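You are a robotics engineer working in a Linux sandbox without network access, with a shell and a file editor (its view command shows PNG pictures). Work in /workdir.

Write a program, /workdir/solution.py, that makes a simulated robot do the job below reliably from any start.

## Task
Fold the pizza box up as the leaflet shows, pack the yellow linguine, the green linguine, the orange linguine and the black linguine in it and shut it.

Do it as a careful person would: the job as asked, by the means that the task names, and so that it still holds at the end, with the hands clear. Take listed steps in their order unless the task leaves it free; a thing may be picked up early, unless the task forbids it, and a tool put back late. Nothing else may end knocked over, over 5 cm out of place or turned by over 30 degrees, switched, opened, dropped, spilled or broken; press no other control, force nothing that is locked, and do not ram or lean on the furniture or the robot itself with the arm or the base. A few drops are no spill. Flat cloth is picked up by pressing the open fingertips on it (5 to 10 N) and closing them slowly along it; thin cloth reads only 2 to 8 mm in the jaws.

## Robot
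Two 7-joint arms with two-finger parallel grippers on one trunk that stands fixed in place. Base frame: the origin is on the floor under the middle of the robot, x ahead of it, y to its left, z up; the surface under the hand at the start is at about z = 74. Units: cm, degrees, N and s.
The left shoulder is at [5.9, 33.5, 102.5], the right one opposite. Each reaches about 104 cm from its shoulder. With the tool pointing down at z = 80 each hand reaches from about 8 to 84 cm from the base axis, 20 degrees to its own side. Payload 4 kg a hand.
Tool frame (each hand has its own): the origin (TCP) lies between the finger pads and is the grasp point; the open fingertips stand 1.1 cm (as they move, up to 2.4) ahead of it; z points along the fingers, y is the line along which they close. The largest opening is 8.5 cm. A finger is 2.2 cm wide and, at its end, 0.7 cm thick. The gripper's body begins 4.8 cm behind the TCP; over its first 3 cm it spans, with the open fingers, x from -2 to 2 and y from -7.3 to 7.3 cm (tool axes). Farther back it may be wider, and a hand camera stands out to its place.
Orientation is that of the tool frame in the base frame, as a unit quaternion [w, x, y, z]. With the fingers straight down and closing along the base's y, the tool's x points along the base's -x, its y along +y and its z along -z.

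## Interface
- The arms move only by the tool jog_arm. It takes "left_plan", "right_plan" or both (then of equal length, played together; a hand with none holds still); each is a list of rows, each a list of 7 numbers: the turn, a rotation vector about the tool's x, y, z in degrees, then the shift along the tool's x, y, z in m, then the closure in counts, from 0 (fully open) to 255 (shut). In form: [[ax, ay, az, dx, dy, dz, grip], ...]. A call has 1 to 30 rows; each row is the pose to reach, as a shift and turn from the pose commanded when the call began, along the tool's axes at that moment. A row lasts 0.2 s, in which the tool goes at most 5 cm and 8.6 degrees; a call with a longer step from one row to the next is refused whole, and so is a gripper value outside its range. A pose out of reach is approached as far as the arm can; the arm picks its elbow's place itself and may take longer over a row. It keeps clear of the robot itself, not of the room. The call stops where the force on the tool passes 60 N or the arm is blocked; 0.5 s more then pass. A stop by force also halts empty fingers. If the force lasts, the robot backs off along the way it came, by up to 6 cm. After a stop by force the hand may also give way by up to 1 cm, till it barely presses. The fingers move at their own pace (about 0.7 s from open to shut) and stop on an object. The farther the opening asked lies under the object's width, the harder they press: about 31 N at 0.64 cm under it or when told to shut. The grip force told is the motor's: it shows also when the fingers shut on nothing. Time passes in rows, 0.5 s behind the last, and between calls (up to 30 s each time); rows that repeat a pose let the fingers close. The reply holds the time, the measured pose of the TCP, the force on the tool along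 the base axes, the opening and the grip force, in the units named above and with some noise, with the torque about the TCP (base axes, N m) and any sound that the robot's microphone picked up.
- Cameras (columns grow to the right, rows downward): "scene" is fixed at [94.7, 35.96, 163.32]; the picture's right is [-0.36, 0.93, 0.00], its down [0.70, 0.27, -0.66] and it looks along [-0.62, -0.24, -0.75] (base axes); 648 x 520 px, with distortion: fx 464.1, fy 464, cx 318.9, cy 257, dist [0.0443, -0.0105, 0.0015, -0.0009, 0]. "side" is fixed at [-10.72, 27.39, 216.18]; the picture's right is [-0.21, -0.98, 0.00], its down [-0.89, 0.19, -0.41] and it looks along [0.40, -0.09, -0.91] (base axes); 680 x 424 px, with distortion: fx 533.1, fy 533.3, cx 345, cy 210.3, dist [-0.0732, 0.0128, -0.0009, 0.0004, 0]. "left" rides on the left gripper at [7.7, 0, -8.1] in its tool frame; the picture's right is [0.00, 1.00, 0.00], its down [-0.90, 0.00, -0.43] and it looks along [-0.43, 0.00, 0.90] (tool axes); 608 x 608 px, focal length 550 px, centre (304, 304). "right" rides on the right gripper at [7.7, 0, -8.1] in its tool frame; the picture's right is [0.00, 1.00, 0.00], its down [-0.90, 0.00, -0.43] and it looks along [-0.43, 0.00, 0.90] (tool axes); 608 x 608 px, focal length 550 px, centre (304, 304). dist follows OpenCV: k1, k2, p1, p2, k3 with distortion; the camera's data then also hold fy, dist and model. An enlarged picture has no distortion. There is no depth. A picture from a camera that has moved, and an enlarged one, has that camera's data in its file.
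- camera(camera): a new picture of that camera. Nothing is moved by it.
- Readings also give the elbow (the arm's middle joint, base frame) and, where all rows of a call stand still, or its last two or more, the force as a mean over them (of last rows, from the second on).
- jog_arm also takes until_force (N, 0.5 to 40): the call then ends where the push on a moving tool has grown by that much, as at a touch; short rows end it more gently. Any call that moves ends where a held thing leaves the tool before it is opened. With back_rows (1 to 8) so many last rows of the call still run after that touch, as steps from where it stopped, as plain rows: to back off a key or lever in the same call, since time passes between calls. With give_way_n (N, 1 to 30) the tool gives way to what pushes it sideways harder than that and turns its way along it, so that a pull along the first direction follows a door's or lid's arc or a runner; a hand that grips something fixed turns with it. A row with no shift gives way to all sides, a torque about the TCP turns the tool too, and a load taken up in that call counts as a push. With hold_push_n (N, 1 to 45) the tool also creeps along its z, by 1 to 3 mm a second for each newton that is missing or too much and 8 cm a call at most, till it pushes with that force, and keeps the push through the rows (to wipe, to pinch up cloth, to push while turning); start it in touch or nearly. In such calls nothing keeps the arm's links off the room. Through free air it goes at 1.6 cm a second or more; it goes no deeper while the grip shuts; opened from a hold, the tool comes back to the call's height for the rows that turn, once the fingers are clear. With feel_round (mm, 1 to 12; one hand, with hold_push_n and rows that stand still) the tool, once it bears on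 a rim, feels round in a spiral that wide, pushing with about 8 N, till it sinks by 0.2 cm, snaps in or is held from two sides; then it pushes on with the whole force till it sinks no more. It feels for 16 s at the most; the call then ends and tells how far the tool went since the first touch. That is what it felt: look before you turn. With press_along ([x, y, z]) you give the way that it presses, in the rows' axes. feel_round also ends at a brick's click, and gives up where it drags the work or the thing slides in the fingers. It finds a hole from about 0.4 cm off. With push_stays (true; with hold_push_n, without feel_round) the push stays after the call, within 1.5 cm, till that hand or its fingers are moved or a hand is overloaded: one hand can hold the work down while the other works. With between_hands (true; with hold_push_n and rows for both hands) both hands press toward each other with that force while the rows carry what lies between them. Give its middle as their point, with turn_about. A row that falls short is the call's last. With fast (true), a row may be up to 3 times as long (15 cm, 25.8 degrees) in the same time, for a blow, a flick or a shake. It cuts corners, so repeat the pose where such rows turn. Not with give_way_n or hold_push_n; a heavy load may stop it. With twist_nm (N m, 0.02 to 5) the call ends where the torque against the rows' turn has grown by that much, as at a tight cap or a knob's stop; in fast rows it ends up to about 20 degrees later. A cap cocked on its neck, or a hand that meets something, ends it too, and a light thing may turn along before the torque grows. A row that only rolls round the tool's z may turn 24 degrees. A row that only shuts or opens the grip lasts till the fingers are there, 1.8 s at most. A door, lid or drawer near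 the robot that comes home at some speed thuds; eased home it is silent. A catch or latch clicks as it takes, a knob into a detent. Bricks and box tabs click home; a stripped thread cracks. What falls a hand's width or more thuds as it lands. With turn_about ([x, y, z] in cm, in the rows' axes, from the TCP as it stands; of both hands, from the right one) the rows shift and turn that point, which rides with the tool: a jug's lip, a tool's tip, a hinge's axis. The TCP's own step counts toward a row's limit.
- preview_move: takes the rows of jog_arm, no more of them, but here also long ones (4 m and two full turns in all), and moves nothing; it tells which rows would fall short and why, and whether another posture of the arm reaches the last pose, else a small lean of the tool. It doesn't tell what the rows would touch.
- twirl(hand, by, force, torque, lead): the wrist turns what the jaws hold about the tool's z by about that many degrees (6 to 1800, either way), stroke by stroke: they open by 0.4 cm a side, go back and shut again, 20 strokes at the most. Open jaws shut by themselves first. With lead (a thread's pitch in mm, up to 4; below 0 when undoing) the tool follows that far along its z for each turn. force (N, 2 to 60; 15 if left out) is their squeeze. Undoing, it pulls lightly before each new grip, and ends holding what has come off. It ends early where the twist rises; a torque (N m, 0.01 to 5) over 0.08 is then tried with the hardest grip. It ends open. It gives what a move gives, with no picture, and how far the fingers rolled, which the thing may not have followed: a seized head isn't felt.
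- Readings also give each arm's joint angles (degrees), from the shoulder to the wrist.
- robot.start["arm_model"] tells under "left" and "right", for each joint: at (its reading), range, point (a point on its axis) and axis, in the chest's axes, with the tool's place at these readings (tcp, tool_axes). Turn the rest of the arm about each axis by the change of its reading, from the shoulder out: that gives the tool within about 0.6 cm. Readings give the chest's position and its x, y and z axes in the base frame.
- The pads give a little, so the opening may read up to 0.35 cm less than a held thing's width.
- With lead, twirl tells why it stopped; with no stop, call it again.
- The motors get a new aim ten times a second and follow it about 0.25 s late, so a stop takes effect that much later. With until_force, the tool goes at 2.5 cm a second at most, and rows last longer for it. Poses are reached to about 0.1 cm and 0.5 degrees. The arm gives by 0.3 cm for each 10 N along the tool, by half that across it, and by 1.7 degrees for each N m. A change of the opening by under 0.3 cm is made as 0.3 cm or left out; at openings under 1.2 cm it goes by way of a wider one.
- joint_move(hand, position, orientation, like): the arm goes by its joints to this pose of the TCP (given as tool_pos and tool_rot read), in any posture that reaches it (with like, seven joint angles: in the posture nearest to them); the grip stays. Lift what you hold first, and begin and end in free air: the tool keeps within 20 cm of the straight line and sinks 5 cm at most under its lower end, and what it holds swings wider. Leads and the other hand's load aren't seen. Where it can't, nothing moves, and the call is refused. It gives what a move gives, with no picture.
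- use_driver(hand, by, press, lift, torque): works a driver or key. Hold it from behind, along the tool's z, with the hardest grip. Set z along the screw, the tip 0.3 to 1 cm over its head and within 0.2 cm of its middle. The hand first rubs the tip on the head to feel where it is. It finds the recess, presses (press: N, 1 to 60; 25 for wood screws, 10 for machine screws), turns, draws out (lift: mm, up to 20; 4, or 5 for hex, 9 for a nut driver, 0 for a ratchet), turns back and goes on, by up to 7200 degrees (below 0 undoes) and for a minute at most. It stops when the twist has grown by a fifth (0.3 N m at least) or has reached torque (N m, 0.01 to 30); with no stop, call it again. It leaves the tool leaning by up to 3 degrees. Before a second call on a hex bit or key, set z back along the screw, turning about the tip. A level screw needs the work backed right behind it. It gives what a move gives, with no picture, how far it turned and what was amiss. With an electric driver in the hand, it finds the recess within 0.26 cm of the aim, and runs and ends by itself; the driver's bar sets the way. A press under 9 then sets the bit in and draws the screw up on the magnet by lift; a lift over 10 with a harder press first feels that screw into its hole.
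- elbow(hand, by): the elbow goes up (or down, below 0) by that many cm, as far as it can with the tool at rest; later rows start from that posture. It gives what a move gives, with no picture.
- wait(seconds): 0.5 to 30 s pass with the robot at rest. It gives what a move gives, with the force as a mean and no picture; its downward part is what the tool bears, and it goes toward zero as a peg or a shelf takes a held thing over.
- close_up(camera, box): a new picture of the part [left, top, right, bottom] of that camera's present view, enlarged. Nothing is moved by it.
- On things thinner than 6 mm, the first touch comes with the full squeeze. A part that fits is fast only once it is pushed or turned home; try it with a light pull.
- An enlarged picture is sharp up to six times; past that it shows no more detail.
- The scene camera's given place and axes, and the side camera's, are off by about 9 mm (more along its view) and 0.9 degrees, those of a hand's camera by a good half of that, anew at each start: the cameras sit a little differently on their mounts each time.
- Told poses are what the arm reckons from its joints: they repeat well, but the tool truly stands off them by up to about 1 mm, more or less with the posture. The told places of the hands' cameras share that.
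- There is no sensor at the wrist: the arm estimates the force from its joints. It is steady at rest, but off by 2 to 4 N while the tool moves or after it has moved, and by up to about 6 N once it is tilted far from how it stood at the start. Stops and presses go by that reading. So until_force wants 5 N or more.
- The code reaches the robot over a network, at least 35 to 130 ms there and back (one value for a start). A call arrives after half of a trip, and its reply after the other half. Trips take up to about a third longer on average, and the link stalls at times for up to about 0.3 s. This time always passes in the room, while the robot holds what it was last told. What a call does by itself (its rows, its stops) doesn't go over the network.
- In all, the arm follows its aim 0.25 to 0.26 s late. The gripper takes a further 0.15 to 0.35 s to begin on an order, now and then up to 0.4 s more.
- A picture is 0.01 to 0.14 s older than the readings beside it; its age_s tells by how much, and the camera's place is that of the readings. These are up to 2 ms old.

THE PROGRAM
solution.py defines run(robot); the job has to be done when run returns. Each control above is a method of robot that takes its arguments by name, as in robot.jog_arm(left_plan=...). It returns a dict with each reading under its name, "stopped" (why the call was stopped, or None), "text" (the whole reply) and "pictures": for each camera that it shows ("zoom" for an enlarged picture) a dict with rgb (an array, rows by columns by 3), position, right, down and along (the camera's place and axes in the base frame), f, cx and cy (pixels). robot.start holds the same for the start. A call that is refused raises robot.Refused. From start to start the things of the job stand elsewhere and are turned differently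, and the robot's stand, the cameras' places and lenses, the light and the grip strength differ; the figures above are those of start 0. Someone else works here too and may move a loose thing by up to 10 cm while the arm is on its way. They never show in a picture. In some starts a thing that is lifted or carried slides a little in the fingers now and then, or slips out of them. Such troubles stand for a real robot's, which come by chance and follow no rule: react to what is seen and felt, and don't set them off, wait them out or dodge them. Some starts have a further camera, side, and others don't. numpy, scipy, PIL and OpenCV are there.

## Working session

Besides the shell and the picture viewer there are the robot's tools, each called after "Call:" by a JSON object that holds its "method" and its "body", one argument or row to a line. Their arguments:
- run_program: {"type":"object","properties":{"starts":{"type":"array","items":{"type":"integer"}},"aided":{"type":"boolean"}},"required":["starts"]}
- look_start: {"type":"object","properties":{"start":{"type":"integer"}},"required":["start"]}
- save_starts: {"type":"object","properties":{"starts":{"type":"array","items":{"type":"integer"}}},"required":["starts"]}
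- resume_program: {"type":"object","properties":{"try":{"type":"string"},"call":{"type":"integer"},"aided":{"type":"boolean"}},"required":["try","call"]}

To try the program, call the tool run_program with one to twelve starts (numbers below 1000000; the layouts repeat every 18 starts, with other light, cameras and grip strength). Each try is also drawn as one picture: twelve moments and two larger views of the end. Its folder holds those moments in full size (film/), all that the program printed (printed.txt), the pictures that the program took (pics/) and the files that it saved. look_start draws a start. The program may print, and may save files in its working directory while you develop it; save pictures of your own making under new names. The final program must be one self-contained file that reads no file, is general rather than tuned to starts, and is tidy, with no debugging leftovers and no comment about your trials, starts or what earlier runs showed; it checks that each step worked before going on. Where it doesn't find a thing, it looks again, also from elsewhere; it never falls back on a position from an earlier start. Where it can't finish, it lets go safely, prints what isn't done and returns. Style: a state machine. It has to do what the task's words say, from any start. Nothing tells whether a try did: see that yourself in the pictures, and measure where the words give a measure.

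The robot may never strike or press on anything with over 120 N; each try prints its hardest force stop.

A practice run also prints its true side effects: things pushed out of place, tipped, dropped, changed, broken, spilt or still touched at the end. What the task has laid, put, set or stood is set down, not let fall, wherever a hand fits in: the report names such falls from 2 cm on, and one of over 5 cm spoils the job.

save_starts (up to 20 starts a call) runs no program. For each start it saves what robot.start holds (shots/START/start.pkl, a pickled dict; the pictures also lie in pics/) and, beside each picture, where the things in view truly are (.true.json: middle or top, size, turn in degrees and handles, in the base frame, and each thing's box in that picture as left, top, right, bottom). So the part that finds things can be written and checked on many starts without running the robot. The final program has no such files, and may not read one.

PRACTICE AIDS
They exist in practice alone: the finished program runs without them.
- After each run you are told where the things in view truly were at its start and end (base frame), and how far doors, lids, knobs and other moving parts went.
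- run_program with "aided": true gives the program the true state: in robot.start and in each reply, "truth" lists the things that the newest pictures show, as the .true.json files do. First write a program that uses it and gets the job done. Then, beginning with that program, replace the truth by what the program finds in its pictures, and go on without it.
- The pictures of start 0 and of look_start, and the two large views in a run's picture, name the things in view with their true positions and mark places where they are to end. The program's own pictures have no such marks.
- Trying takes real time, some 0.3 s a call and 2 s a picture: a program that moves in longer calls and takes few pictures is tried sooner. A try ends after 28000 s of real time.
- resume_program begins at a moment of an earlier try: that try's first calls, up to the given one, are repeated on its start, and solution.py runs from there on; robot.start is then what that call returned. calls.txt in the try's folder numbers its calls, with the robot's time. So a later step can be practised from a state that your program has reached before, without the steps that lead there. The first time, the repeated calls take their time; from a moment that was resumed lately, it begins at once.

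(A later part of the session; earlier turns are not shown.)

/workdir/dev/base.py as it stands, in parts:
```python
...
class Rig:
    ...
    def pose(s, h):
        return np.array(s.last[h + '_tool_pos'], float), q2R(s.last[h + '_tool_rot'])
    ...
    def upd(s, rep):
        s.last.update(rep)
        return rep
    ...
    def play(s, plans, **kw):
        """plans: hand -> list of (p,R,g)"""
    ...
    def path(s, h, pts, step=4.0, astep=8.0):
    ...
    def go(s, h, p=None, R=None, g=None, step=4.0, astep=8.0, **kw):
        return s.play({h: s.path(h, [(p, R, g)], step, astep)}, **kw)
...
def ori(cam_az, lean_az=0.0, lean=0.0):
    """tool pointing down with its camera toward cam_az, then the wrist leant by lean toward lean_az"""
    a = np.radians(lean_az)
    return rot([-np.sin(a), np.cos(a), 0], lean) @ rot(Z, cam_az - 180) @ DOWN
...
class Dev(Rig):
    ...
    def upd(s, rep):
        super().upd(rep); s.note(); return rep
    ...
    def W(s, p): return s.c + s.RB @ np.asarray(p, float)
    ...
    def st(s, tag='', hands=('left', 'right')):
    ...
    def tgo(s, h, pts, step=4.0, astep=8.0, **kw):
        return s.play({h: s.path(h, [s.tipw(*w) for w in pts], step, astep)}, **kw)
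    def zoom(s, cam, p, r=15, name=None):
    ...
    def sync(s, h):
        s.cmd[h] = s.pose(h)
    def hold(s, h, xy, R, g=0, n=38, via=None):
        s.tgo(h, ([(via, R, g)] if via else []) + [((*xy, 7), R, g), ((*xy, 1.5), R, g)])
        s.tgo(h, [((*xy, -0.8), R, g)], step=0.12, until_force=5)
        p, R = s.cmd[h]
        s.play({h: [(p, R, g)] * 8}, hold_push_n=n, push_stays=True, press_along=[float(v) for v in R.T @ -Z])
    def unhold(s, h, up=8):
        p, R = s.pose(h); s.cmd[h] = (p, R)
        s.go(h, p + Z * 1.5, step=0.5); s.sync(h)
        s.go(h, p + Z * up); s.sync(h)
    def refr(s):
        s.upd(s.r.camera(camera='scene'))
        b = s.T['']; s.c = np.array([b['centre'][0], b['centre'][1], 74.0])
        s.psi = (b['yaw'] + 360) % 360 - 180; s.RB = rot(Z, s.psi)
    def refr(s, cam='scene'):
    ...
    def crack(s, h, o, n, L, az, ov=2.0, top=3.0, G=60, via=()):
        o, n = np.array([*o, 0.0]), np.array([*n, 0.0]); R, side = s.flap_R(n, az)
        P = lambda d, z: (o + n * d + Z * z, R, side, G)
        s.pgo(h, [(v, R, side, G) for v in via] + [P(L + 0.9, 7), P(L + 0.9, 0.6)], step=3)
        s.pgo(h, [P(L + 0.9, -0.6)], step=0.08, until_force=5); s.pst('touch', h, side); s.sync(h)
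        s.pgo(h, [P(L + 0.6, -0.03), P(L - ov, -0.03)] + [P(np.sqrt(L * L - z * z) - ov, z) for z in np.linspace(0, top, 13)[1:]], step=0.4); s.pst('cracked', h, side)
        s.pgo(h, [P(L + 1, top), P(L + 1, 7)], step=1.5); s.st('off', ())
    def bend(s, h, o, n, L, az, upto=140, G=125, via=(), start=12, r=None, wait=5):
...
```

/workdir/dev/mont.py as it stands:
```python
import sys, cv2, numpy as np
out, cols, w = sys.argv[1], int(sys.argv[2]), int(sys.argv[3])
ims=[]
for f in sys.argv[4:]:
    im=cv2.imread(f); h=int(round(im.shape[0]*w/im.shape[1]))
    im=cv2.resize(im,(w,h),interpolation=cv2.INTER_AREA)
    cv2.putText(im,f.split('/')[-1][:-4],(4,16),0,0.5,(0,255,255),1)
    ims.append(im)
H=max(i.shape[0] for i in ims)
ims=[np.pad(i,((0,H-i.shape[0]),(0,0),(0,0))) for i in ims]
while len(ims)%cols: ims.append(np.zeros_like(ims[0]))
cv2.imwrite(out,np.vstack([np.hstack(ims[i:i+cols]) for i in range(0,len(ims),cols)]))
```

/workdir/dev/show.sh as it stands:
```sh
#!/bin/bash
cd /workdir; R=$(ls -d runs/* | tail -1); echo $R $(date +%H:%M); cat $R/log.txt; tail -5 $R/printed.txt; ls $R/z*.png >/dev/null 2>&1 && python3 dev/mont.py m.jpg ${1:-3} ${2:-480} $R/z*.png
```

```bash
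cd /workdir && dev/show.sh 2 640
```

```text
runs/033_start15 17:42
s t=288 FW=89 IW=98 LBE=82 LS=89 RBE=86 RS=89 WT=81 box=[0.0,0.0,0.2],2,0 |l [-0.04,8.36,9.49] F[1,1,1] |r [-5.93,4.0,11.53] F[0,0,0]
STOP stopped in row 13 (left hand): the force on the tool changed by as muc
held t=302 IW=98 LBE=82 LS=89 RBE=86 RS=89 box=[-0.0,0.0,0.2],2,0 |l [0.09,-18.46,1.06] F[-7,19,42] |r [-10.05,-24.75,14.12] F[0,0,1]
STOP stopped in row 12 (right hand): the force on the tool changed by as mu
touch pad[-11.97,-23.64,0.01] w=6.56 t=308 IW=98 LBE=82 LS=89 RBE=86 RS=89 box=[-0.0,0.0,0.2],2,0 |r [-8.7,-23.61,0.35] F[0,0,1]
cracked pad[-8.76,-23.76,2.72] w=6.75 t=313 IW=98 LBE=82 LS=89 RBE=86 RLW=52 RS=89 box=[0.8,-0.2,0.2],3,0 |r [-5.4,-23.77,2.99] F[-12,-3,8]
off t=314 IW=98 LBE=82 LS=89 RBE=86 RLW=22 RS=89 box=[0.8,-0.2,0.2],3,0
c1 t=314 IW=98 LBE=82 LS=89 RBE=86 RLW=22 RS=89 WT=81 box=[0.8,-0.2,0.2],3,0 |l [0.88,-18.75,1.1] F[-1,11,41] |r [-8.9,-23.53,7.39] F[0,0,1]
STOP stopped in row 12 (right hand): the force on the tool changed by as mu
touch pad[12.05,-23.62,0.25] w=6.59 t=322 IW=98 LBE=82 LS=89 RBE=86 RLW=22 RS=89 box=[0.8,-0.2,0.2],3,0 |r [8.77,-23.6,0.57] F[-1,0,4]
cracked pad[7.88,-23.5,2.48] w=6.56 t=326 IW=98 LBE=82 LS=89 RBE=86 RLW=22 RS=89 WT=81 box=[0.7,-0.3,0.2],3,0 |r [4.62,-23.49,2.84] F[1,1,0]
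off t=328 IW=98 LBE=82 LS=89 RBE=86 RLW=22 RS=89 box=[0.7,-0.3,0.2],3,0
c2 t=328 IW=98 LBE=82 LS=89 RBE=86 RLW=22 RS=89 box=[0.7,-0.3,0.2],3,0 |l [0.86,-18.78,1.09] F[-2,11,41] |r [8.89,-23.5,7.29] F[0,1,1]
```

View /workdir/m.jpg

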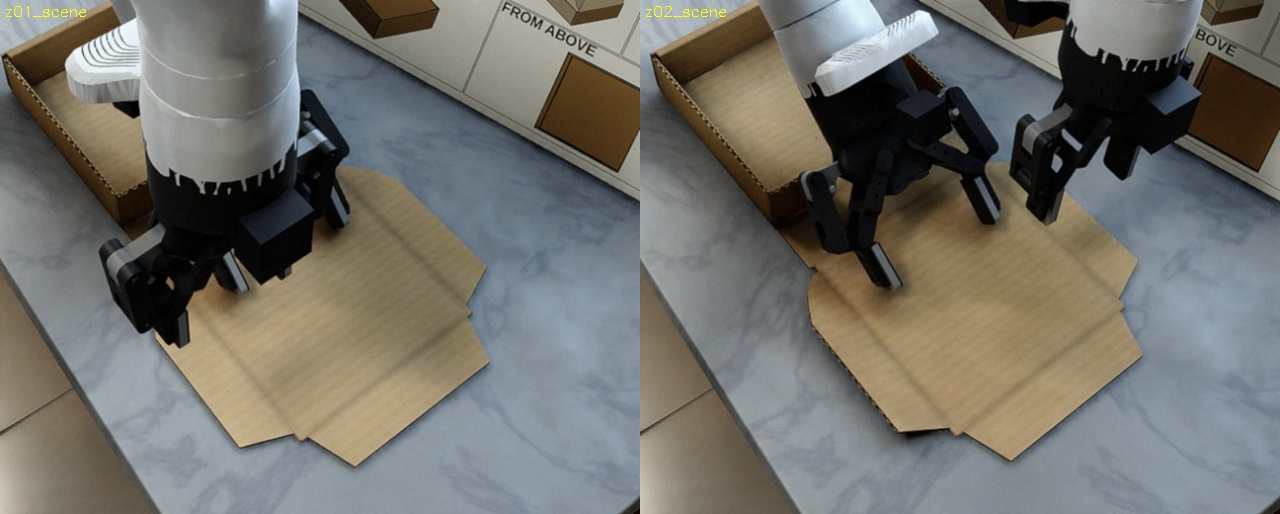

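```bash
cd /workdir && cat > dev/e2.py <<'E'
def run(robot):
    g = Dev(robot); g.refr(); g.st('s')
    g.tgo('right', [((-6, -10, 14), ori(150), 255), ((-10, -25, 14), ori(90), 60)])
    g.tgo('left', [((0, 4, 16), ori(300, 90, 20), 0)])
    g.hold('left', (0, -18.5), ori(270, 90, 45), n=42, via=(0, -10, 14)); g.refr(); g.st('held')
    g.crack('right', (-7.7, -23.5), (-1, 0), 3.4, 90, ov=2.0, top=2.6); g.refr(); g.st('c1')
    g.crack('right', (7.7, -23.5), (1, 0), 3.4, 90, ov=2.0, top=2.6, via=[(-12, -32, 8), (12, -32, 8)]); g.refr(); g.st('c2')
    g.tgo('right', [((8, -33, 9), ori(90), 60), ((0, -34, 9), ori(180), 60)])
    g.unhold('left', 3)
    g.hold('left', (0, -18.5), ori(270, 90, 45), g=125, n=42); g.refr()
    g.crack('right', (0, -29.2), (0, -1), 3.4, 180, ov=2.0, top=2.6); g.refr(); g.st('c3')
    g.zoom('scene', g.W((0, -20, 4)), 18)
    g.bend('right', (0, -29.2), (0, -1), 3.4, 180); g.refr(); g.st('b3')
    g.zoom('scene', g.W((0, -20, 4)), 18)
    g.tgo('right', [((0, -34, 9), ori(180), 125), ((8, -33, 9), ori(90), 125)])
    g.bend('right', (7.7, -23.5), (1, 0), 3.4, 90); g.refr(); g.st('b2')
    g.tgo('right', [((8, -33, 9), ori(90), 125), ((-8, -33, 9), ori(90), 125)])
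    g.bend('right', (-7.7, -23.5), (-1, 0), 3.4, 90); g.refr(); g.st('b1')
    g.tgo('right', [((-8, -33, 12), ori(90), 125)])
    g.unhold('left', 10); g.refr(); g.st('end')
    g.zoom('scene', g.W((0, -20, 4)), 18)
E
cat dev/base.py dev/e2.py > solution.py
```

```text
(no output)
```

Call:
{"method": "resume_program", "body": {
  "try": "032_start15",
  "call": 168,
  "aided": true
}}

```text
start 15: the program ran to its end; ended at 410 s after 53 calls; force stops 0; side effects: none; picture: runs/034_start15/film.png
truly, at the start (base frame, cm): pizza box middle [44.5, -15.8, 74.1], turned -179.0 degrees; linguine middle [49.5, 26.0, 76.5], turned -114.0 degrees; pizza box inside top [44.6, -15.9, 74.3], turned -179.0 degrees; linguine middle [46.0, 18.2, 76.5], turned -44.0 degrees; linguine middle [57.9, 22.2, 76.5], turned 26.0 degrees; linguine middle [54.3, 14.4, 76.5], turned 96.0 degrees; pizza box left side middle [54.9, -15.5, 74.1], turned to 0.0 degrees (shut 90.0, open 0.0); pizza box left back ear middle [55.1, -26.3, 74.1], turned to 0.0 degrees (shut 90.0, open 0.0); pasta nest board middle [51.9, 20.2, 74.5], turned 66.0 degrees; pizza box back wall middle [44.8, -26.6, 74.1], turned to -0.0 degrees (shut 90.0, open 0.0); pizza box left front ear middle [54.6, -4.5, 74.1], turned to -0.0 degrees (shut 90.0, open 0.0); pizza box front wall middle [44.3, -4.9, 74.1], turned to -0.0 degrees (shut 90.0, open 0.0); pizza box leaflet middle [75.2, -27.2, 87.3], turned -73.0 degrees; pizza box wall top middle [44.2, -2.5, 74.1], turned to -0.0 degrees (shut 90.0, open 0.0); pizza box right side middle [34.2, -16.0, 74.1], turned to 0.0 degrees (shut 90.0, open 0.0); pizza box inner wall middle [44.2, 0.0, 74.1], turned to 0.0 degrees (shut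 90.0, open 0.0)
truly, at the end (base frame, cm): pizza box middle [45.5, -16.5, 74.2], turned -178.0 degrees; linguine middle [49.5, 26.0, 76.5], turned -114.0 degrees; pizza box inside top [45.5, -16.6, 74.3], turned -178.0 degrees; linguine middle [46.0, 18.2, 76.5], turned -44.0 degrees; linguine middle [57.9, 22.2, 76.5], turned 26.0 degrees; linguine middle [54.3, 14.4, 76.5], turned 96.0 degrees; pizza box lid middle [46.2, -37.6, 74.1], turned to 0.0 degrees (shut 90.0, open 0.0); pizza box back wall middle [45.9, -27.3, 74.2], turned to -0.1 degrees (shut 90.0, open 0.0); pizza box right lid wing middle [38.3, -38.1, 75.8], turned to 80.0 degrees (shut 90.0, open 0.0); pizza box left lid wing middle [54.3, -37.6, 75.8], turned to 77.8 degrees (shut 90.0, open 0.0); pizza box left back ear middle [51.6, -24.9, 76.4], turned to 81.8 degrees (shut 90.0, open 0.0); pizza box right back ear middle [40.0, -25.1, 76.4], turned to 86.0 degrees (shut 90.0, open 0.0); pizza box lid flap middle [46.5, -45.9, 75.8], turned to 81.7 degrees (shut 90.0, open 0.0); pizza box left side middle [53.7, -16.2, 76.3], turned to 88.6 degrees (shut 90.0, open 0.0); pizza box right side middle [37.3, -16.7, 76.3], turned to 88.6 degrees (shut 90.0, open 0.0); pizza box wall top middle [45.3, -8.1, 78.5], turned to 80.3 degrees (shut 90.0, open 0.0)
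truly, parts that move: pizza box left side turns from 90 (shut) to 0 (open) degrees: 0 at the start, 0 to 88.8 on the way, 88.6 at the end; pizza box left back ear turns from 90 (shut) to 0 (open) degrees: 0 at the start, 0 to 81.9 on the way, 81.8 at the end; pizza box back wall turns from 90 (shut) to 0 (open) degrees: -0 at the start, -0.2 to -0 on the way, -0.1 at the end; pizza box left front ear turns from 90 (shut) to 0 (open) degrees: -0 at the start, -0 to -0 on the way, -0 at the end; pizza box front wall turns from 90 (shut) to 0 (open) degrees: -0 at the start, -0 to 89.4 on the way, 89.4 at the end; pizza box wall top turns from 90 (shut) to 0 (open) degrees: -0 at the start, -0 to 80.7 on the way, 80.3 at the end; pizza box right side turns from 90 (shut) to 0 (open) degrees: 0 at the start, 0 to 88.8 on the way, 88.6 at the end; pizza box inner wall turns from 90 (shut) to 0 (open) degrees: 0 at the start, 0 to 98.6 on the way, 98.6 at the end
```

```bash
cd /workdir && dev/show.sh 3 480
```

```text
runs/034_start15 17:45
s t=288 FW=89 IW=98 LBE=82 LS=89 RBE=86 RFE=90 RS=89 WT=81 box=[0.0,0.0,0.2],2,0 |l [-0.05,8.35,9.49] F[1,1,1] |r [-5.93,3.99,11.53] F[0,0,0]
STOP stopped in row 13 (left hand): the force on the tool changed by as muc
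held t=302 IW=98 LBE=82 LS=89 RBE=86 RS=89 box=[-0.0,0.0,0.2],2,0 |l [0.11,-18.45,1.07] F[-7,18,42] |r [-10.08,-24.74,14.09] F[-1,1,0]
STOP stopped in row 13 (right hand): the force on the tool changed by as mu
touch pad[-12.02,-23.54,0.04] w=6.56 t=307 IW=98 LBE=82 LS=89 RBE=86 RS=89 box=[-0.0,0.0,0.2],2,0 |r [-8.75,-23.53,0.37] F[-1,2,2]
cracked pad[-8.8,-23.73,2.71] w=6.75 t=312 IW=98 LBE=82 LS=89 RBE=86 RLW=51 RS=89 box=[0.7,-0.2,0.2],3,0 |r [-5.43,-23.73,2.98] F[-12,-3,6]
off t=314 IW=98 LBE=82 LS=89 RBE=86 RLW=21 RS=89 box=[0.7,-0.2,0.2],3,0
c1 t=314 IW=98 LBE=82 LS=89 RLW=21 RS=89 WT=81 box=[-0.0,0.0,0.2],3,0 |l [-0.03,-18.52,1.06] F[-1,12,41] |r [-9.81,-23.16,7.29] F[0,1,1]
STOP stopped in row 13 (right hand): the force on the tool changed by as mu
touch pad[12.08,-23.57,0.02] w=6.56 t=322 IW=98 LBE=82 LS=89 RLW=21 RS=89 box=[-0.0,0.0,0.2],3,0 |r [8.81,-23.56,0.32] F[-2,1,4]
cracked pad[8.65,-23.85,3.07] w=6.72 t=326 IW=98 LBE=82 LLW=59 LS=89 RLW=21 RS=89 box=[-0.2,-0.2,0.2],2,0 |r [5.31,-23.83,3.38] F[10,-4,6]
off t=328 IW=98 LBE=82 LLW=26 LS=89 RLW=21 RS=89 box=[-0.2,-0.2,0.2],2,0
c2 t=328 LBE=82 LLW=26 LS=89 RBE=86 RLW=21 RS=89 box=[0.0,-0.0,0.2],2,0 |l [-0.09,-18.53,1.05] F[-2,10,42] |r [9.61,-23.17,7.37] F[0,0,1]
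STOP stopped in row 13 (left hand): the force on the tool changed by as muc
STOP stopped in row 12 (right hand): the force on the tool changed by as mu
touch pad[0.08,-33.58,0.05] w=6.59 t=347 IW=98 LBE=82 LLW=26 LS=89 RBE=86 RLW=21 RS=89 box=[-0.0,0.1,0.2],2,0 |r [0.08,-30.3,0.39] F[1,0,1]
cracked pad[-0.1,-30.18,3.34] w=6.75 t=352 IW=98 LBE=82 LLW=26 LS=89 LF=73 RBE=86 RLW=21 RS=89 box=[0.1,0.1,0.2],2,0 |r [-0.06,-26.81,3.61] F[-5,-8,16]
off t=353 IW=98 LBE=82 LLW=26 LS=89 LF=34 RBE=86 RLW=21 RS=89 box=[0.1,0.1,0.2],2,0
c3 t=353 IW=98 LBE=82 LLW=26 LS=89 LF=34 RBE=86 RLW=21 RS=89 box=[0.0,0.1,0.2],2,0 |l [0.24,-18.93,1.06] F[-7,16,41] |r [-0.15,-30.36,7.39] F[-1,1,0]
bent pad[-0.04,-27.32,1.77] w=4.4 t=366 IW=98 LBE=82 LLW=26 LS=89 LF=140 RBE=86 RLW=21 RS=89 box=[0.0,-0.0,0.2],2,0 |r [-0.03,-25.14,1.99] F[0,-5,3]
off t=369 IW=98 LBE=82 LLW=26 LS=89 LF=82 RBE=86 RLW=21 RS=89 box=[0.0,-0.0,0.2],2,0
b3 t=369 IW=98 LBE=82 LLW=26 LS=89 LF=82 RBE=86 RLW=21 RS=89 box=[0.0,-0.0,0.2],2,0 |l [0.26,-18.95,1.07] F[-6,13,40] |r [-0.0,-28.96,7.25] F[0,2,2]
bent pad[5.97,-23.51,1.98] w=4.45 t=385 IW=98 LBE=82 LLW=134 LS=89 LF=82 RBE=86 RLW=21 RS=89 box=[0.0,-0.0,0.2],2,0 |r [3.76,-23.5,2.19] F[5,1,2]
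off t=388 LBE=82 LLW=78 LS=89 LF=82 RBE=86 RLW=21 RS=89 box=[0.0,-0.0,0.2],2,0
b2 t=388 LBE=82 LLW=78 LS=89 LF=82 RBE=86 RLW=21 RS=89 box=[-0.0,0.1,0.2],2,0 |l [0.27,-18.93,1.07] F[-6,14,41] |r [7.43,-23.45,7.23] F[0,0,0]
bent pad[-5.74,-23.52,1.86] w=4.4 t=402 IW=99 LBE=82 LLW=78 LS=89 LF=82 RBE=86 RLW=138 RS=89 box=[-0.0,-0.0,0.2],2,0 |r [-3.55,-23.52,2.09] F[-2,1,5]
off t=406 IW=99 LBE=82 LLW=78 LS=89 LF=82 RBE=86 RLW=80 RS=89 box=[-0.0,-0.0,0.2],2,0
b1 t=406 IW=99 LBE=82 LLW=78 LS=89 LF=82 RBE=86 RLW=80 RS=89 box=[-0.0,0.0,0.2],2,0 |l [0.24,-18.93,1.09] F[-5,12,41] |r [-7.66,-23.38,7.18] F[1,-1,0]
STOP stopped in row 3 (left hand): the held thing left the tool; the comman
end t=410 LBE=82 LLW=78 LS=89 LF=82 RBE=86 RLW=80 RS=89 WT=80 box=[-0.0,-0.0,0.2],2,0 |l [0.01,-18.71,7.59] F[0,5,1] |r [-7.91,-33.22,11.9] F[1,0,1]
```

View /workdir/m.jpg

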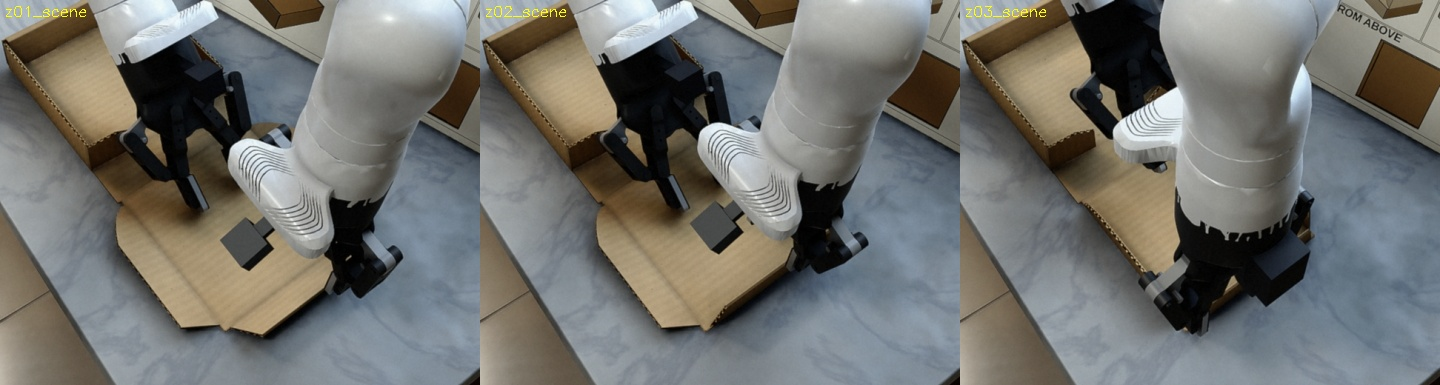

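```bash
cd /workdir && tail -4 runs/034_start15/calls.txt
cat > dev/e2.py <<'E'
def chain(al, be, ga, d):
    """point d along the flap, and the flap's direction"""
    u = lambda a: np.array([0, -np.cos(np.radians(a)), np.sin(np.radians(a))])
    return np.array([0, -8.6, 0.15]) + 4.3 * u(al) + 16.3 * u(al + be) + d * u(al + be + ga), al + be + ga
def run(robot):
    g = Dev(robot); g.refr(); g.st('s')
    g.tgo('left', [((0, -17, 12), ori(270, 90, 45), 125)])
    g.hold('left', (0, 0), ori(270, 90, 35), g=125, n=20, via=(0, 0, 12)); g.refr(); g.st('held')
    def fw(al, be, ga, G):
        p, a = chain(al, be, ga, 1.5)
        R = g.RB @ ori(180, 90, a - 90)
        return (g.W(p) - R[:, 2] * 2.4, R, G)
    p, R, _ = fw(0, 0, 84, 150)
    g.play({'right': g.path('right', [(p + Z * 9, R, 150), (p + Z * 3, R, 150), (p, R, 150)], 3)})
    g.play({'right': [(p, R, 255)] * 4}); g.refr(); g.st(f'pinch w={g.last["right_grip_width"]}')
    for seg in ([(10, 2, 84), (20, 4, 80), (30, 6, 76)], [(40, 8, 72), (50, 10, 68), (60, 12, 62)], [(70, 14, 55), (80, 16, 48), (90, 18, 42)]):
        g.play({'right': g.path('right', [fw(*a, 255) for a in seg], 1.5, 4)}); g.refr(); g.st(f'{seg[-1]} w={g.last["right_grip_width"]}')
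    g.zoom('scene', g.W((0, -8, 10)), 22)
    g.upd(g.r.wait(seconds=5))
    g.play({'right': g.path('right', [fw(*a, 255) for a in [(80, 14, 50), (70, 10, 60), (58, 8, 75)]], 1.5, 4)}); g.refr(); g.st('back')
    p, R, _ = g.cmd['right'] + (0,)
    g.play({'right': [(p, R, 150)] * 3})
    g.go('right', p - R[:, 2] * 6); g.refr(); g.st('rel')
    g.zoom('scene', g.W((0, -8, 10)), 22)
    g.tgo('right', [((-5, -25, 32), ori(180), 255)])
    g.unhold('left', 12); g.refr(); g.st('end')
    g.zoom('scene', g.W((0, -8, 10)), 22)
E
cat dev/base.py dev/e2.py > solution.py
```

```text
218 408.7 s jog_arm
219 409.8 s jog_arm
220 409.8 s camera
221 409.9 s close_up
```

Call:
{"method": "resume_program", "body": {
  "try": "034_start15",
  "call": 220,
  "aided": true
}}

```text
start 15: the program ran to its end; ended at 451 s after 28 calls; force stops 0; side effects: none; picture: runs/035_start15/film.png
truly, at the start (base frame, cm): pizza box middle [44.5, -15.8, 74.1], turned -179.0 degrees; linguine middle [49.5, 26.0, 76.5], turned -114.0 degrees; pizza box inside top [44.6, -15.9, 74.3], turned -179.0 degrees; linguine middle [46.0, 18.2, 76.5], turned -44.0 degrees; linguine middle [57.9, 22.2, 76.5], turned 26.0 degrees; linguine middle [54.3, 14.4, 76.5], turned 96.0 degrees; pizza box left side middle [54.9, -15.5, 74.1], turned to 0.0 degrees (shut 90.0, open 0.0); pizza box left back ear middle [55.1, -26.3, 74.1], turned to 0.0 degrees (shut 90.0, open 0.0); pasta nest board middle [51.9, 20.2, 74.5], turned 66.0 degrees; pizza box back wall middle [44.8, -26.6, 74.1], turned to -0.0 degrees (shut 90.0, open 0.0); pizza box left front ear middle [54.6, -4.5, 74.1], turned to -0.0 degrees (shut 90.0, open 0.0); pizza box front wall middle [44.3, -4.9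, 74.1], turned to -0.0 degrees (shut 90.0, open 0.0); pizza box leaflet middle [75.2, -27.2, 87.3], turned -73.0 degrees; pizza box wall top middle [44.2, -2.5, 74.1], turned to -0.0 degrees (shut 90.0, open 0.0); pizza box right side middle [34.2, -16.0, 74.1], turned to 0.0 degrees (shut 90.0, open 0.0); pizza box inner wall middle [44.2, 0.0, 74.1], turned to 0.0 degrees (shut 90.0, open 0.0)
truly, at the end (base frame, cm): pizza box middle [45.7, -16.6, 74.1], turned -177.0 degrees; linguine middle [49.5, 26.0, 76.5], turned -114.0 degrees; pizza box inside top [45.7, -16.8, 74.3], turned -177.0 degrees; linguine middle [46.0, 18.2, 76.5], turned -44.0 degrees; linguine middle [57.9, 22.2, 76.5], turned 26.0 degrees; linguine middle [54.3, 14.4, 76.5], turned 96.0 degrees; pizza box wall top middle [45.3, -8.3, 78.5], turned to 80.2 degrees (shut 90.0, open 0.0); pizza box inner wall middle [45.3, -8.7, 76.4], turned to 98.7 degrees (shut 90.0, open 0.0); pizza box front wall middle [45.3, -8.0, 76.3], turned to 89.4 degrees (shut 90.0, open 0.0); pizza box left side middle [53.9, -16.3, 76.3], turned to 88.5 degrees (shut 90.0, open 0.0); pizza box right side middle [37.5, -17.0, 76.3], turned to 88.6 degrees (shut 90.0, open 0.0); pizza box right back ear middle [40.3, -25.4, 76.3], turned to 86.4 degrees (shut 90.0, open 0.0); pizza box left back ear middle [51.9, -25.0, 76.3], turned to 82.7 degrees (shut 90.0, open 0.0); pizza box back wall middle [46.2, -27.1, 75.4], turned to 33.8 degrees (shut 90.0, open 0.0); pizza box lid flap middle [46.8, -42.2, 87.1], turned to 65.7 degrees (shut 90.0, open 0.0); pizza box lid middle [46.5, -35.7, 81.0], turned to -0.7 degrees (shut 90.0, open 0.0)
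truly, parts that move: pizza box left side turns from 90 (shut) to 0 (open) degrees: 0 at the start, 0 to 88.8 on the way, 88.5 at the end; pizza box left back ear turns from 90 (shut) to 0 (open) degrees: 0 at the start, 0 to 85 on the way, 82.7 at the end; pizza box back wall turns from 90 (shut) to 0 (open) degrees: -0 at the start, -0.2 to 81.1 on the way, 33.8 at the end; pizza box left front ear turns from 90 (shut) to 0 (open) degrees: -0 at the start, -0 to -0 on the way, -0 at the end; pizza box front wall turns from 90 (shut) to 0 (open) degrees: -0 at the start, -0 to 89.4 on the way, 89.4 at the end; pizza box wall top turns from 90 (shut) to 0 (open) degrees: -0 at the start, -0 to 80.7 on the way, 80.2 at the end; pizza box right side turns from 90 (shut) to 0 (open) degrees: 0 at the start, 0 to 88.8 on the way, 88.6 at the end; pizza box inner wall turns from 90 (shut) to 0 (open) degrees: 0 at the start, 0 to 98.7 on the way, 98.7 at the end
```

```bash
cd /workdir && dev/show.sh 3 480
```

```text
runs/035_start15 17:51
s t=410 LBE=82 LLW=78 LS=89 LF=82 RBE=86 RLW=80 RS=89 WT=80 box=[-0.0,-0.0,0.2],2,0 |l [-0.01,-18.68,7.56] F[0,5,1] |r [-7.92,-33.22,11.89] F[1,0,1]
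STOP stopped in row 14 (left hand): the force on the tool changed by as muc
held t=419 FW=89 IW=99 LBE=82 LS=89 LF=82 RBE=86 RFE=90 RS=89 WT=80 box=[-0.0,-0.0,0.1],2,0 |l [0.03,-0.09,0.92] F[-3,9,21] |r [-7.85,-33.23,11.92] F[0,0,1]
pinch w=0.29 t=426 FW=89 IW=99 LBE=82 LS=89 LF=84 RBE=86 RFE=90 RS=89 WT=80 box=[0.0,0.0,0.1],2,0 |l [0.01,-0.09,0.92] F[-2,8,19] |r [-0.23,-29.41,1.71] F[0,-2,1]
(30, 6, 76) w=0.29 t=428 FW=89 IW=99 LBE=82 LS=89 L=14 LF=74 RBE=86 RFE=90 RS=89 WT=80 box=[-0.0,0.0,0.1],2,0 |l [0.02,-0.09,0.92] F[-2,8,19] |r [-0.15,-24.9,13.3] F[-1,1,-1]
(60, 12, 62) w=0.29 t=431 BW=61 FW=89 IW=99 LS=89 L=11 LF=62 RBE=87 RFE=90 RS=89 WT=80 box=[-0.0,-0.0,0.1],2,0 |l [0.03,-0.06,0.93] F[-2,7,19] |r [-0.17,-14.64,20.55] F[-1,0,-2]
  TXT right hand out of reach, approached as far as the arm can: row 6 (row 6: the arm would meet the other arm; short by 1.1 cm and 1.0 degrees)
(90, 18, 42) w=0.29 t=433 BW=81 FW=89 IW=99 LS=89 L=11 LF=51 RBE=89 RFE=90 RS=89 WT=80 box=[0.0,-0.0,0.1],2,0 |l [0.01,-0.09,0.93] F[-2,6,19] |r [-0.13,-7.55,21.61] F[-1,1,3]
back t=442 FW=89 IW=99 LBE=85 LS=89 L=1 LF=80 RBE=86 RFE=90 RS=89 WT=80 box=[0.0,-0.0,0.8],2,4 |l [-0.01,-0.08,1.46] F[-2,2,21] |r [-0.14,-20.54,18.58] F[0,9,-10]
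rel t=445 BW=34 FW=89 IW=99 LBE=83 LS=88 LF=66 RBE=86 RFE=90 RS=89 WT=80 box=[0.0,0.1,0.1],2,0 |l [-0.0,-0.02,0.93] F[-2,2,20] |r [-0.06,-16.8,23.17] F[1,1,0]
end t=451 BW=34 FW=89 IW=99 LBE=83 LS=88 LF=66 RBE=86 RFE=90 RS=89 WT=80 box=[0.0,0.1,0.1],3,0 |l [0.03,-0.23,13.01] F[1,3,2] |r [-4.99,-31.53,29.76] F[-1,0,1]
```

View /workdir/m.jpg

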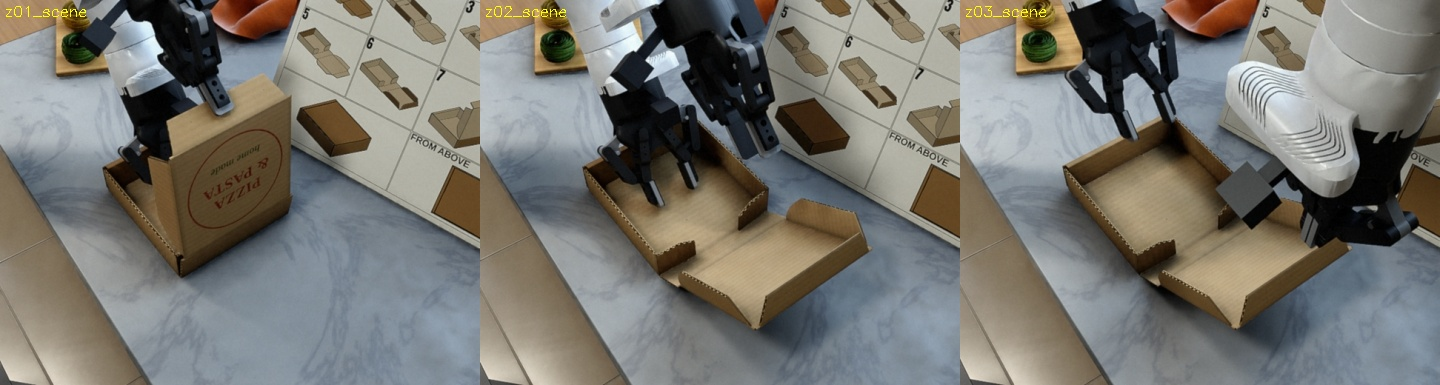

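```bash
cd /workdir && tail -3 runs/035_start15/calls.txt; cat > dev/e2.py <<'E'
def run(robot):
    g = Dev(robot); g.refr(); g.st('s')
    u = lambda a: np.array([0, -np.cos(np.radians(a)), np.sin(np.radians(a))])
    def lw(th, lean, r=13.0, off=0.0):
        al = min(th, 90)
        R = ori(90, 270, lean); n = u(th - 90)
        p = np.array([0, -8.6, 0.15]) + 4.3 * u(al) + r * u(th) + n * (0.15 + 1.1 * abs(R[:, 0] @ n) + off)
        return (g.W(p) - g.RB @ R[:, 2] * 2.41, g.RB @ R, 255)
    RL = ori(270, 90, 45)
    g.tgo('left', [((0, 4, 12), RL, 255), ((0, 7.7, 8), RL, 255), ((0, 7.7, 5.6), RL, 255)])
    g.tgo('left', [((0, 7.7, 3.5), RL, 255)], step=0.1, until_force=5); g.st('touch')
    p, R = g.cmd['left']
    g.play({'left': [(p, R, 255)] * 8}, hold_push_n=15, push_stays=True, press_along=[float(v) for v in R.T @ -Z]); g.refr(); g.st('held')
    g.tgo('right', [((0, -36, 25), ori(110, 270, 30), 255), ((0, -32, 8), ori(90, 270, 60), 255)])
    g.play({'right': g.path('right', [lw(30, 60, off=1.0)], 2)})
    for seg in ([(40, 60), (50, 60), (60, 58)], [(70, 55), (80, 52), (90, 50)], [(100, 48), (110, 45), (120, 42)], [(130, 40), (140, 38), (150, 36)]):
        g.play({'right': g.path('right', [lw(*a) for a in seg], 1.5, 4)}); g.refr(); g.st(f'{seg[-1]}')
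    g.zoom('scene', g.W((0, 0, 6)), 14)
    for th in (156, 160, 164, 168, 172):
        g.play({'right': g.path('right', [lw(th, 35)], 0.4, 4)}); g.refr(); g.st(f'{th}')
        if th in (160, 168): g.zoom('scene', g.W((0, 4, 6)), 10)
    g.zoom('scene', g.W((0, 4, 6)), 10)
    p, R = g.pose('left'); g.sync('left')
    g.go('left', p + Z * 0.8, step=0.5); g.sync('left'); g.go('left', p - R[:, 2] * 8); g.refr(); g.st('left off')
    for th in (176, 179, 181):
        g.play({'right': g.path('right', [lw(th, 35)], 0.3, 4)}); g.refr(); g.st(f'{th}')
    g.zoom('scene', g.W((0, 0, 6)), 14)
    g.upd(g.r.wait(seconds=5))
    g.go('right', g.cmd['right'][0] + Z * 10, step=1); g.refr(); g.st('up')
    g.upd(g.r.wait(seconds=5)); g.refr(); g.st('up')
    g.zoom('scene', g.W((0, 0, 6)), 14)
E
cat dev/base.py dev/e2.py > solution.py
```

```text
246 450.7 s jog_arm
247 450.8 s camera
248 450.9 s close_up
```

Call:
{"method": "resume_program", "body": {
  "try": "035_start15",
  "call": 248,
  "aided": true
}}

```text
start 15: the program ran to its end; ended at 501 s after 51 calls; force stops 0; side effects: pizza box lid is still touched; picture: runs/036_start15/film.png
truly, at the start (base frame, cm): pizza box middle [44.5, -15.8, 74.1], turned -179.0 degrees; linguine middle [49.5, 26.0, 76.5], turned -114.0 degrees; pizza box inside top [44.6, -15.9, 74.3], turned -179.0 degrees; linguine middle [46.0, 18.2, 76.5], turned -44.0 degrees; linguine middle [57.9, 22.2, 76.5], turned 26.0 degrees; linguine middle [54.3, 14.4, 76.5], turned 96.0 degrees; pizza box left side middle [54.9, -15.5, 74.1], turned to 0.0 degrees (shut 90.0, open 0.0); pizza box left back ear middle [55.1, -26.3, 74.1], turned to 0.0 degrees (shut 90.0, open 0.0); pasta nest board middle [51.9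, 20.2, 74.5], turned 66.0 degrees; pizza box back wall middle [44.8, -26.6, 74.1], turned to -0.0 degrees (shut 90.0, open 0.0); pizza box left front ear middle [54.6, -4.5, 74.1], turned to -0.0 degrees (shut 90.0, open 0.0); pizza box front wall middle [44.3, -4.9, 74.1], turned to -0.0 degrees (shut 90.0, open 0.0); pizza box leaflet middle [75.2, -27.2, 87.3], turned -73.0 degrees; pizza box wall top middle [44.2, -2.5, 74.1], turned to -0.0 degrees (shut 90.0, open 0.0); pizza box right side middle [34.2, -16.0, 74.1], turned to 0.0 degrees (shut 90.0, open 0.0); pizza box inner wall middle [44.2, 0.0, 74.1], turned to 0.0 degrees (shut 90.0, open 0.0)
truly, at the end (base frame, cm): pizza box middle [46.0, -16.8, 74.1], turned -176.0 degrees; linguine middle [49.5, 26.0, 76.5], turned -114.0 degrees; linguine middle [46.0, 18.2, 76.5], turned -44.0 degrees; linguine middle [57.9, 22.2, 76.5], turned 26.0 degrees; linguine middle [54.3, 14.4, 76.5], turned 96.0 degrees; pizza box lid flap middle [45.6, -11.7, 89.0], turned to 15.7 degrees (shut 90.0, open 0.0); pizza box wall top middle [45.1, -5.4, 77.8], turned to 40.9 degrees (shut 90.0, open 0.0); pizza box inner wall middle [45.3, -7.5, 78.6], turned to 76.8 degrees (shut 90.0, open 0.0); pizza box lid middle [46.2, -19.7, 83.4], turned to 61.6 degrees (shut 90.0, open 0.0); pizza box front wall middle [45.2, -6.8, 75.8], turned to 49.7 degrees (shut 90.0, open 0.0); pizza box right lid wing middle [38.2, -19.1, 82.3], turned to 81.0 degrees (shut 90.0, open 0.0); pizza box right front ear middle [39.7, -8.7, 76.5], turned to 85.4 degrees (shut 90.0, open 0.0); pizza box left lid wing middle [55.5, -18.6, 83.4], turned to 8.6 degrees (shut 90.0, open 0.0); pizza box right side middle [37.7, -17.4, 76.3], turned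 to 84.8 degrees (shut 90.0, open 0.0); pizza box left side middle [54.3, -16.2, 76.3], turned to 84.8 degrees (shut 90.0, open 0.0); pizza box back wall middle [46.7, -25.8, 76.3], turned to 80.6 degrees (shut 90.0, open 0.0)
truly, parts that move: pizza box left side turns from 90 (shut) to 0 (open) degrees: 0 at the start, 0 to 88.6 on the way, 84.8 at the end; pizza box left back ear turns from 90 (shut) to 0 (open) degrees: 0 at the start, 0 to 88.7 on the way, 82.7 at the end; pizza box back wall turns from 90 (shut) to 0 (open) degrees: -0 at the start, -0.1 to 92.9 on the way, 80.6 at the end; pizza box left front ear turns from 90 (shut) to 0 (open) degrees: -0 at the start, -0 to -0 on the way, -0 at the end; pizza box front wall turns from 90 (shut) to 0 (open) degrees: -0 at the start, -0 to 91.6 on the way, 49.7 at the end; pizza box wall top turns from 90 (shut) to 0 (open) degrees: -0 at the start, -0 to 80.3 on the way, 40.9 at the end; pizza box right side turns from 90 (shut) to 0 (open) degrees: 0 at the start, 0 to 88.8 on the way, 84.8 at the end; pizza box inner wall turns from 90 (shut) to 0 (open) degrees: 0 at the start, 0 to 108.6 on the way, 76.8 at the end
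```

```bash
cd /workdir && dev/show.sh 3 480
```

```text
runs/036_start15 17:54
s t=451 BW=34 FW=89 IW=99 LBE=83 LS=88 L=-1 LF=66 RBE=86 RS=89 WT=80 box=[0.0,0.1,0.1],3,0 |l [0.03,-0.24,12.99] F[1,3,2] |r [-5.01,-31.53,29.74] F[-1,0,1]
STOP stopped in row 14 (left hand): the force on the tool changed by as muc
touch t=456 BW=34 FW=89 IW=99 LBE=83 LS=89 LF=66 RBE=86 RLW=80 RS=89 WT=80 box=[0.0,0.1,0.1],3,0 |l [0.09,7.7,5.46] F[1,4,3] |r [-5.01,-31.53,29.75] F[0,0,0]
held t=458 BW=34 FW=90 IW=99 LBE=83 LS=89 LF=66 RBE=86 RLW=80 RS=89 WT=80 box=[0.0,0.1,0.1],3,0 |l [0.09,7.62,5.39] F[0,6,16] |r [-5.05,-31.52,29.76] F[0,0,0]
(60, 58) t=466 BW=58 FW=90 IW=99 LLW=78 LS=89 L=3 LF=66 RLW=80 RS=89 WT=80 box=[-0.0,-0.0,0.1],3,0 |l [0.09,7.61,5.39] F[1,5,14] |r [-0.09,-18.22,14.66] F[-1,2,1]
(90, 50) t=469 BW=84 FW=90 IW=99 LLW=78 LS=89 L=7 LF=66 RLW=80 RS=89 WT=80 box=[-0.0,-0.0,0.2],3,0 |l [0.1,7.63,5.39] F[1,5,14] |r [-0.09,-9.53,17.53] F[0,1,0]
(120, 42) t=471 BW=91 FW=90 IW=99 LLW=78 LS=89 L=28 LF=66 RLW=80 RS=89 WT=80 box=[-0.0,-0.0,0.3],3,1 |l [0.1,7.65,5.39] F[1,6,14] |r [-0.07,-2.59,16.09] F[0,0,1]
(150, 36) t=473 BW=91 FW=90 IW=108 LLW=72 LS=88 L=46 LF=66 RLW=83 RS=88 WT=71 box=[0.0,0.0,0.4],3,2 |l [0.06,7.85,5.41] F[1,9,15] |r [-0.12,1.39,13.53] F[-12,-20,48]
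156 t=474 BW=93 FW=91 IW=48 LLW=26 LS=77 L=62 LF=66 RFE=102 RLW=85 RS=87 WT=28 box=[0.0,0.0,0.1],3,0 |l [0.06,7.88,5.53] F[0,9,15] |r [-0.11,3.05,10.29] F[1,-1,6]
160 t=476 BW=93 FW=91 IW=48 LLW=20 LS=78 L=65 LF=65 RFE=103 RLW=84 RS=86 WT=33 box=[0.0,0.0,0.1],3,0 |l [0.09,7.9,5.45] F[0,9,13] |r [-0.07,3.34,9.65] F[-2,-2,6]
164 t=477 BW=92 FW=91 IW=49 LLW=17 LS=79 L=68 LF=59 RFE=104 RLW=84 RS=86 WT=39 box=[0.0,0.1,0.1],3,0 |l [0.05,8.19,5.06] F[-1,16,12] |r [-0.1,3.5,9.19] F[-3,-4,14]
168 t=478 BW=92 FW=92 IW=48 LLW=14 LS=80 L=71 LF=52 RFE=111 RLW=84 RS=85 WT=42 box=[-0.0,-0.0,0.1],3,0 |l [0.06,8.59,4.6] F[0,21,12] |r [-0.08,3.65,8.69] F[-5,-9,21]
172 t=480 BW=91 FW=92 IW=54 LLW=10 LS=81 L=74 LF=41 RFE=109 RLW=85 RS=86 WT=43 box=[0.0,-0.0,0.1],3,0 |l [0.09,9.02,4.13] F[1,25,12] |r [-0.08,3.79,8.07] F[-4,-10,26]
left off t=483 BW=91 FW=52 IW=72 LLW=3 LS=83 L=79 LF=16 RFE=84 RLW=86 RS=87 WT=40 box=[0.0,0.0,0.1],4,0 |l [0.11,13.68,10.11] F[0,3,2] |r [-0.01,4.14,7.21] F[3,-3,6]
176 t=484 BW=91 FW=51 IW=72 LLW=-2 LS=85 L=82 LF=16 RFE=85 RLW=86 RS=87 WT=40 box=[0.0,0.0,0.1],4,0 |l [0.07,13.62,10.12] F[0,3,2] |r [-0.05,4.24,6.58] F[-1,0,11]
179 t=485 BW=91 FW=50 IW=76 LLW=-7 LS=86 L=85 LF=16 RFE=85 RLW=87 RS=88 WT=40 box=[0.0,0.0,0.1],4,0 |l [0.07,13.62,10.12] F[0,3,2] |r [-0.05,4.32,5.95] F[-2,-1,12]
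181 t=486 BW=91 FW=50 IW=80 LLW=-10 LS=87 L=86 LF=14 RFE=86 RLW=87 RS=88 WT=41 box=[0.0,0.0,0.1],4,0 |l [0.07,13.62,10.12] F[0,3,2] |r [-0.04,4.35,5.7] F[-3,-1,13]
up t=495 BW=81 FW=50 IW=77 LLW=9 LS=85 L=62 LF=16 RFE=85 RLW=81 RS=85 WT=41 box=[0.0,0.0,0.1],4,0 |l [0.08,13.61,10.11] F[0,3,2] |r [-0.14,4.31,15.11] F[0,1,2]
up t=501 BW=81 FW=50 IW=77 LLW=9 LS=85 L=62 LF=16 RFE=85 RLW=81 RS=85 WT=41 box=[0.0,0.0,0.1],4,0 |l [0.08,13.61,10.11] F[0,3,2] |r [-0.13,4.32,15.09] F[1,1,2]
```

View /workdir/m.jpg

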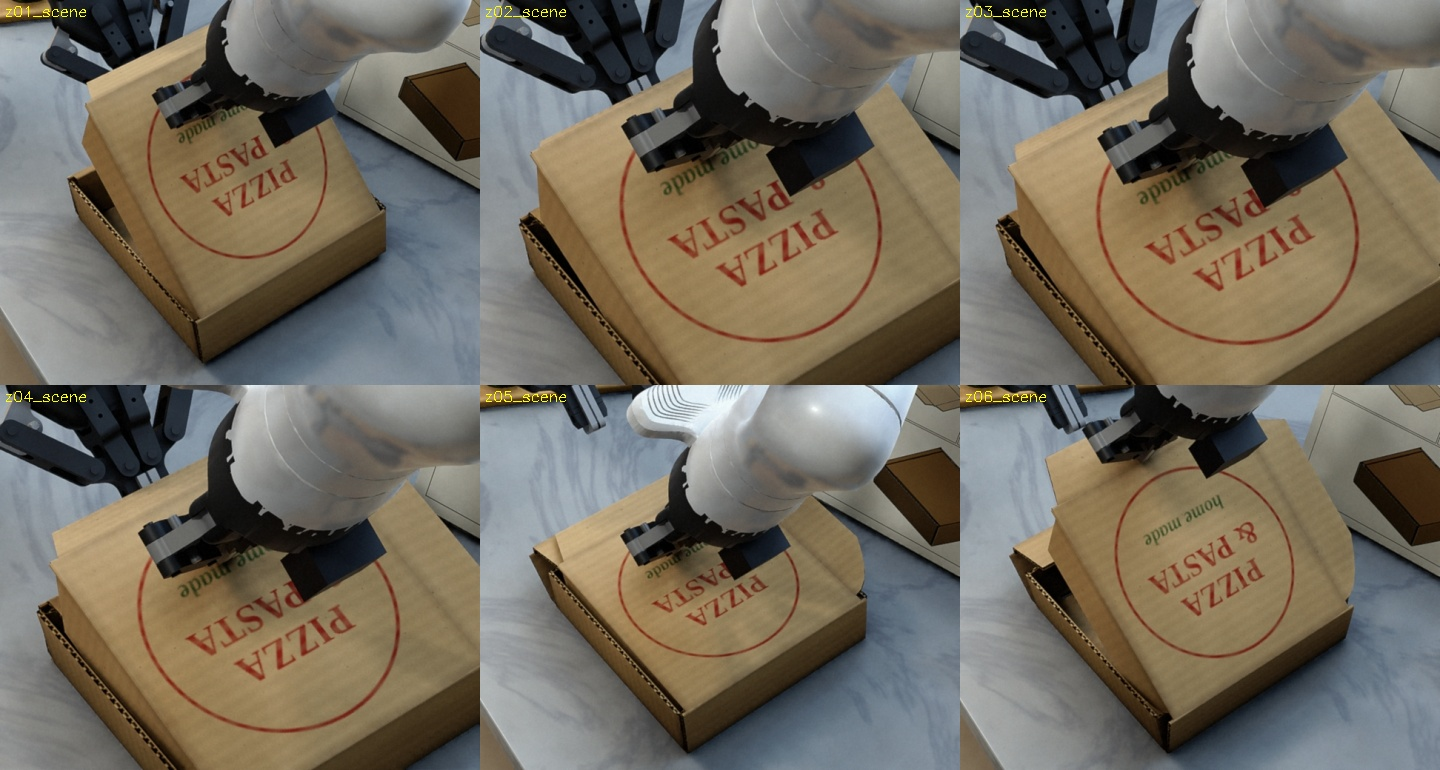

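```bash
cd /workdir && cat > dev/e2.py <<'E'
def run(robot):
    g = Dev(robot); g.refr(); g.st('s')
    g.hold('left', (0, -17.5), ori(270, 90, 45), g=255, n=25); g.refr()
    def flat(o, n, az, via):
        o, n = np.array([*o, 0.0]), np.array([*n, 0.0]); R = ori(az)
        P = lambda d, z: (o + n * d + Z * z, R, 255)
        g.tgo('right', [(v, R, 255) for v in via] + [P(2.8, 7), P(2.8, 2.2)], step=3)
        for d, z in ((-0.8, 2.2), (-1.6, 1.9), (-2.2, 1.5), (-2.5, 1.1), (-2.5, 0.8), (-2.5, 0.5)):
            g.tgo('right', [P(d, z)], step=0.5); g.refr(); g.st(f'{d},{z}', ('right',))
        g.upd(g.r.wait(seconds=5))
        g.tgo('right', [P(-2.2, 1.6), P(-0.8, 2.6), P(1.5, 3.0), P(2.5, 7)], step=1); g.refr(); g.st('off', ())
    flat((-7.7, -24), (-1, 0), 90, [])
    flat((0, -29.2), (0, -1), 180, [(-4, -32, 8)])
    flat((7.7, -24), (1, 0), 90, [(6, -30, 8)])
    g.tgo('right', [((8, -33, 9), ori(90), 255), ((-8, -33, 12), ori(90), 255)])
    g.unhold('left', 10); g.refr(); g.st('end')
E
cat dev/base.py dev/e2.py > solution.py
```

```text
(no output)
```

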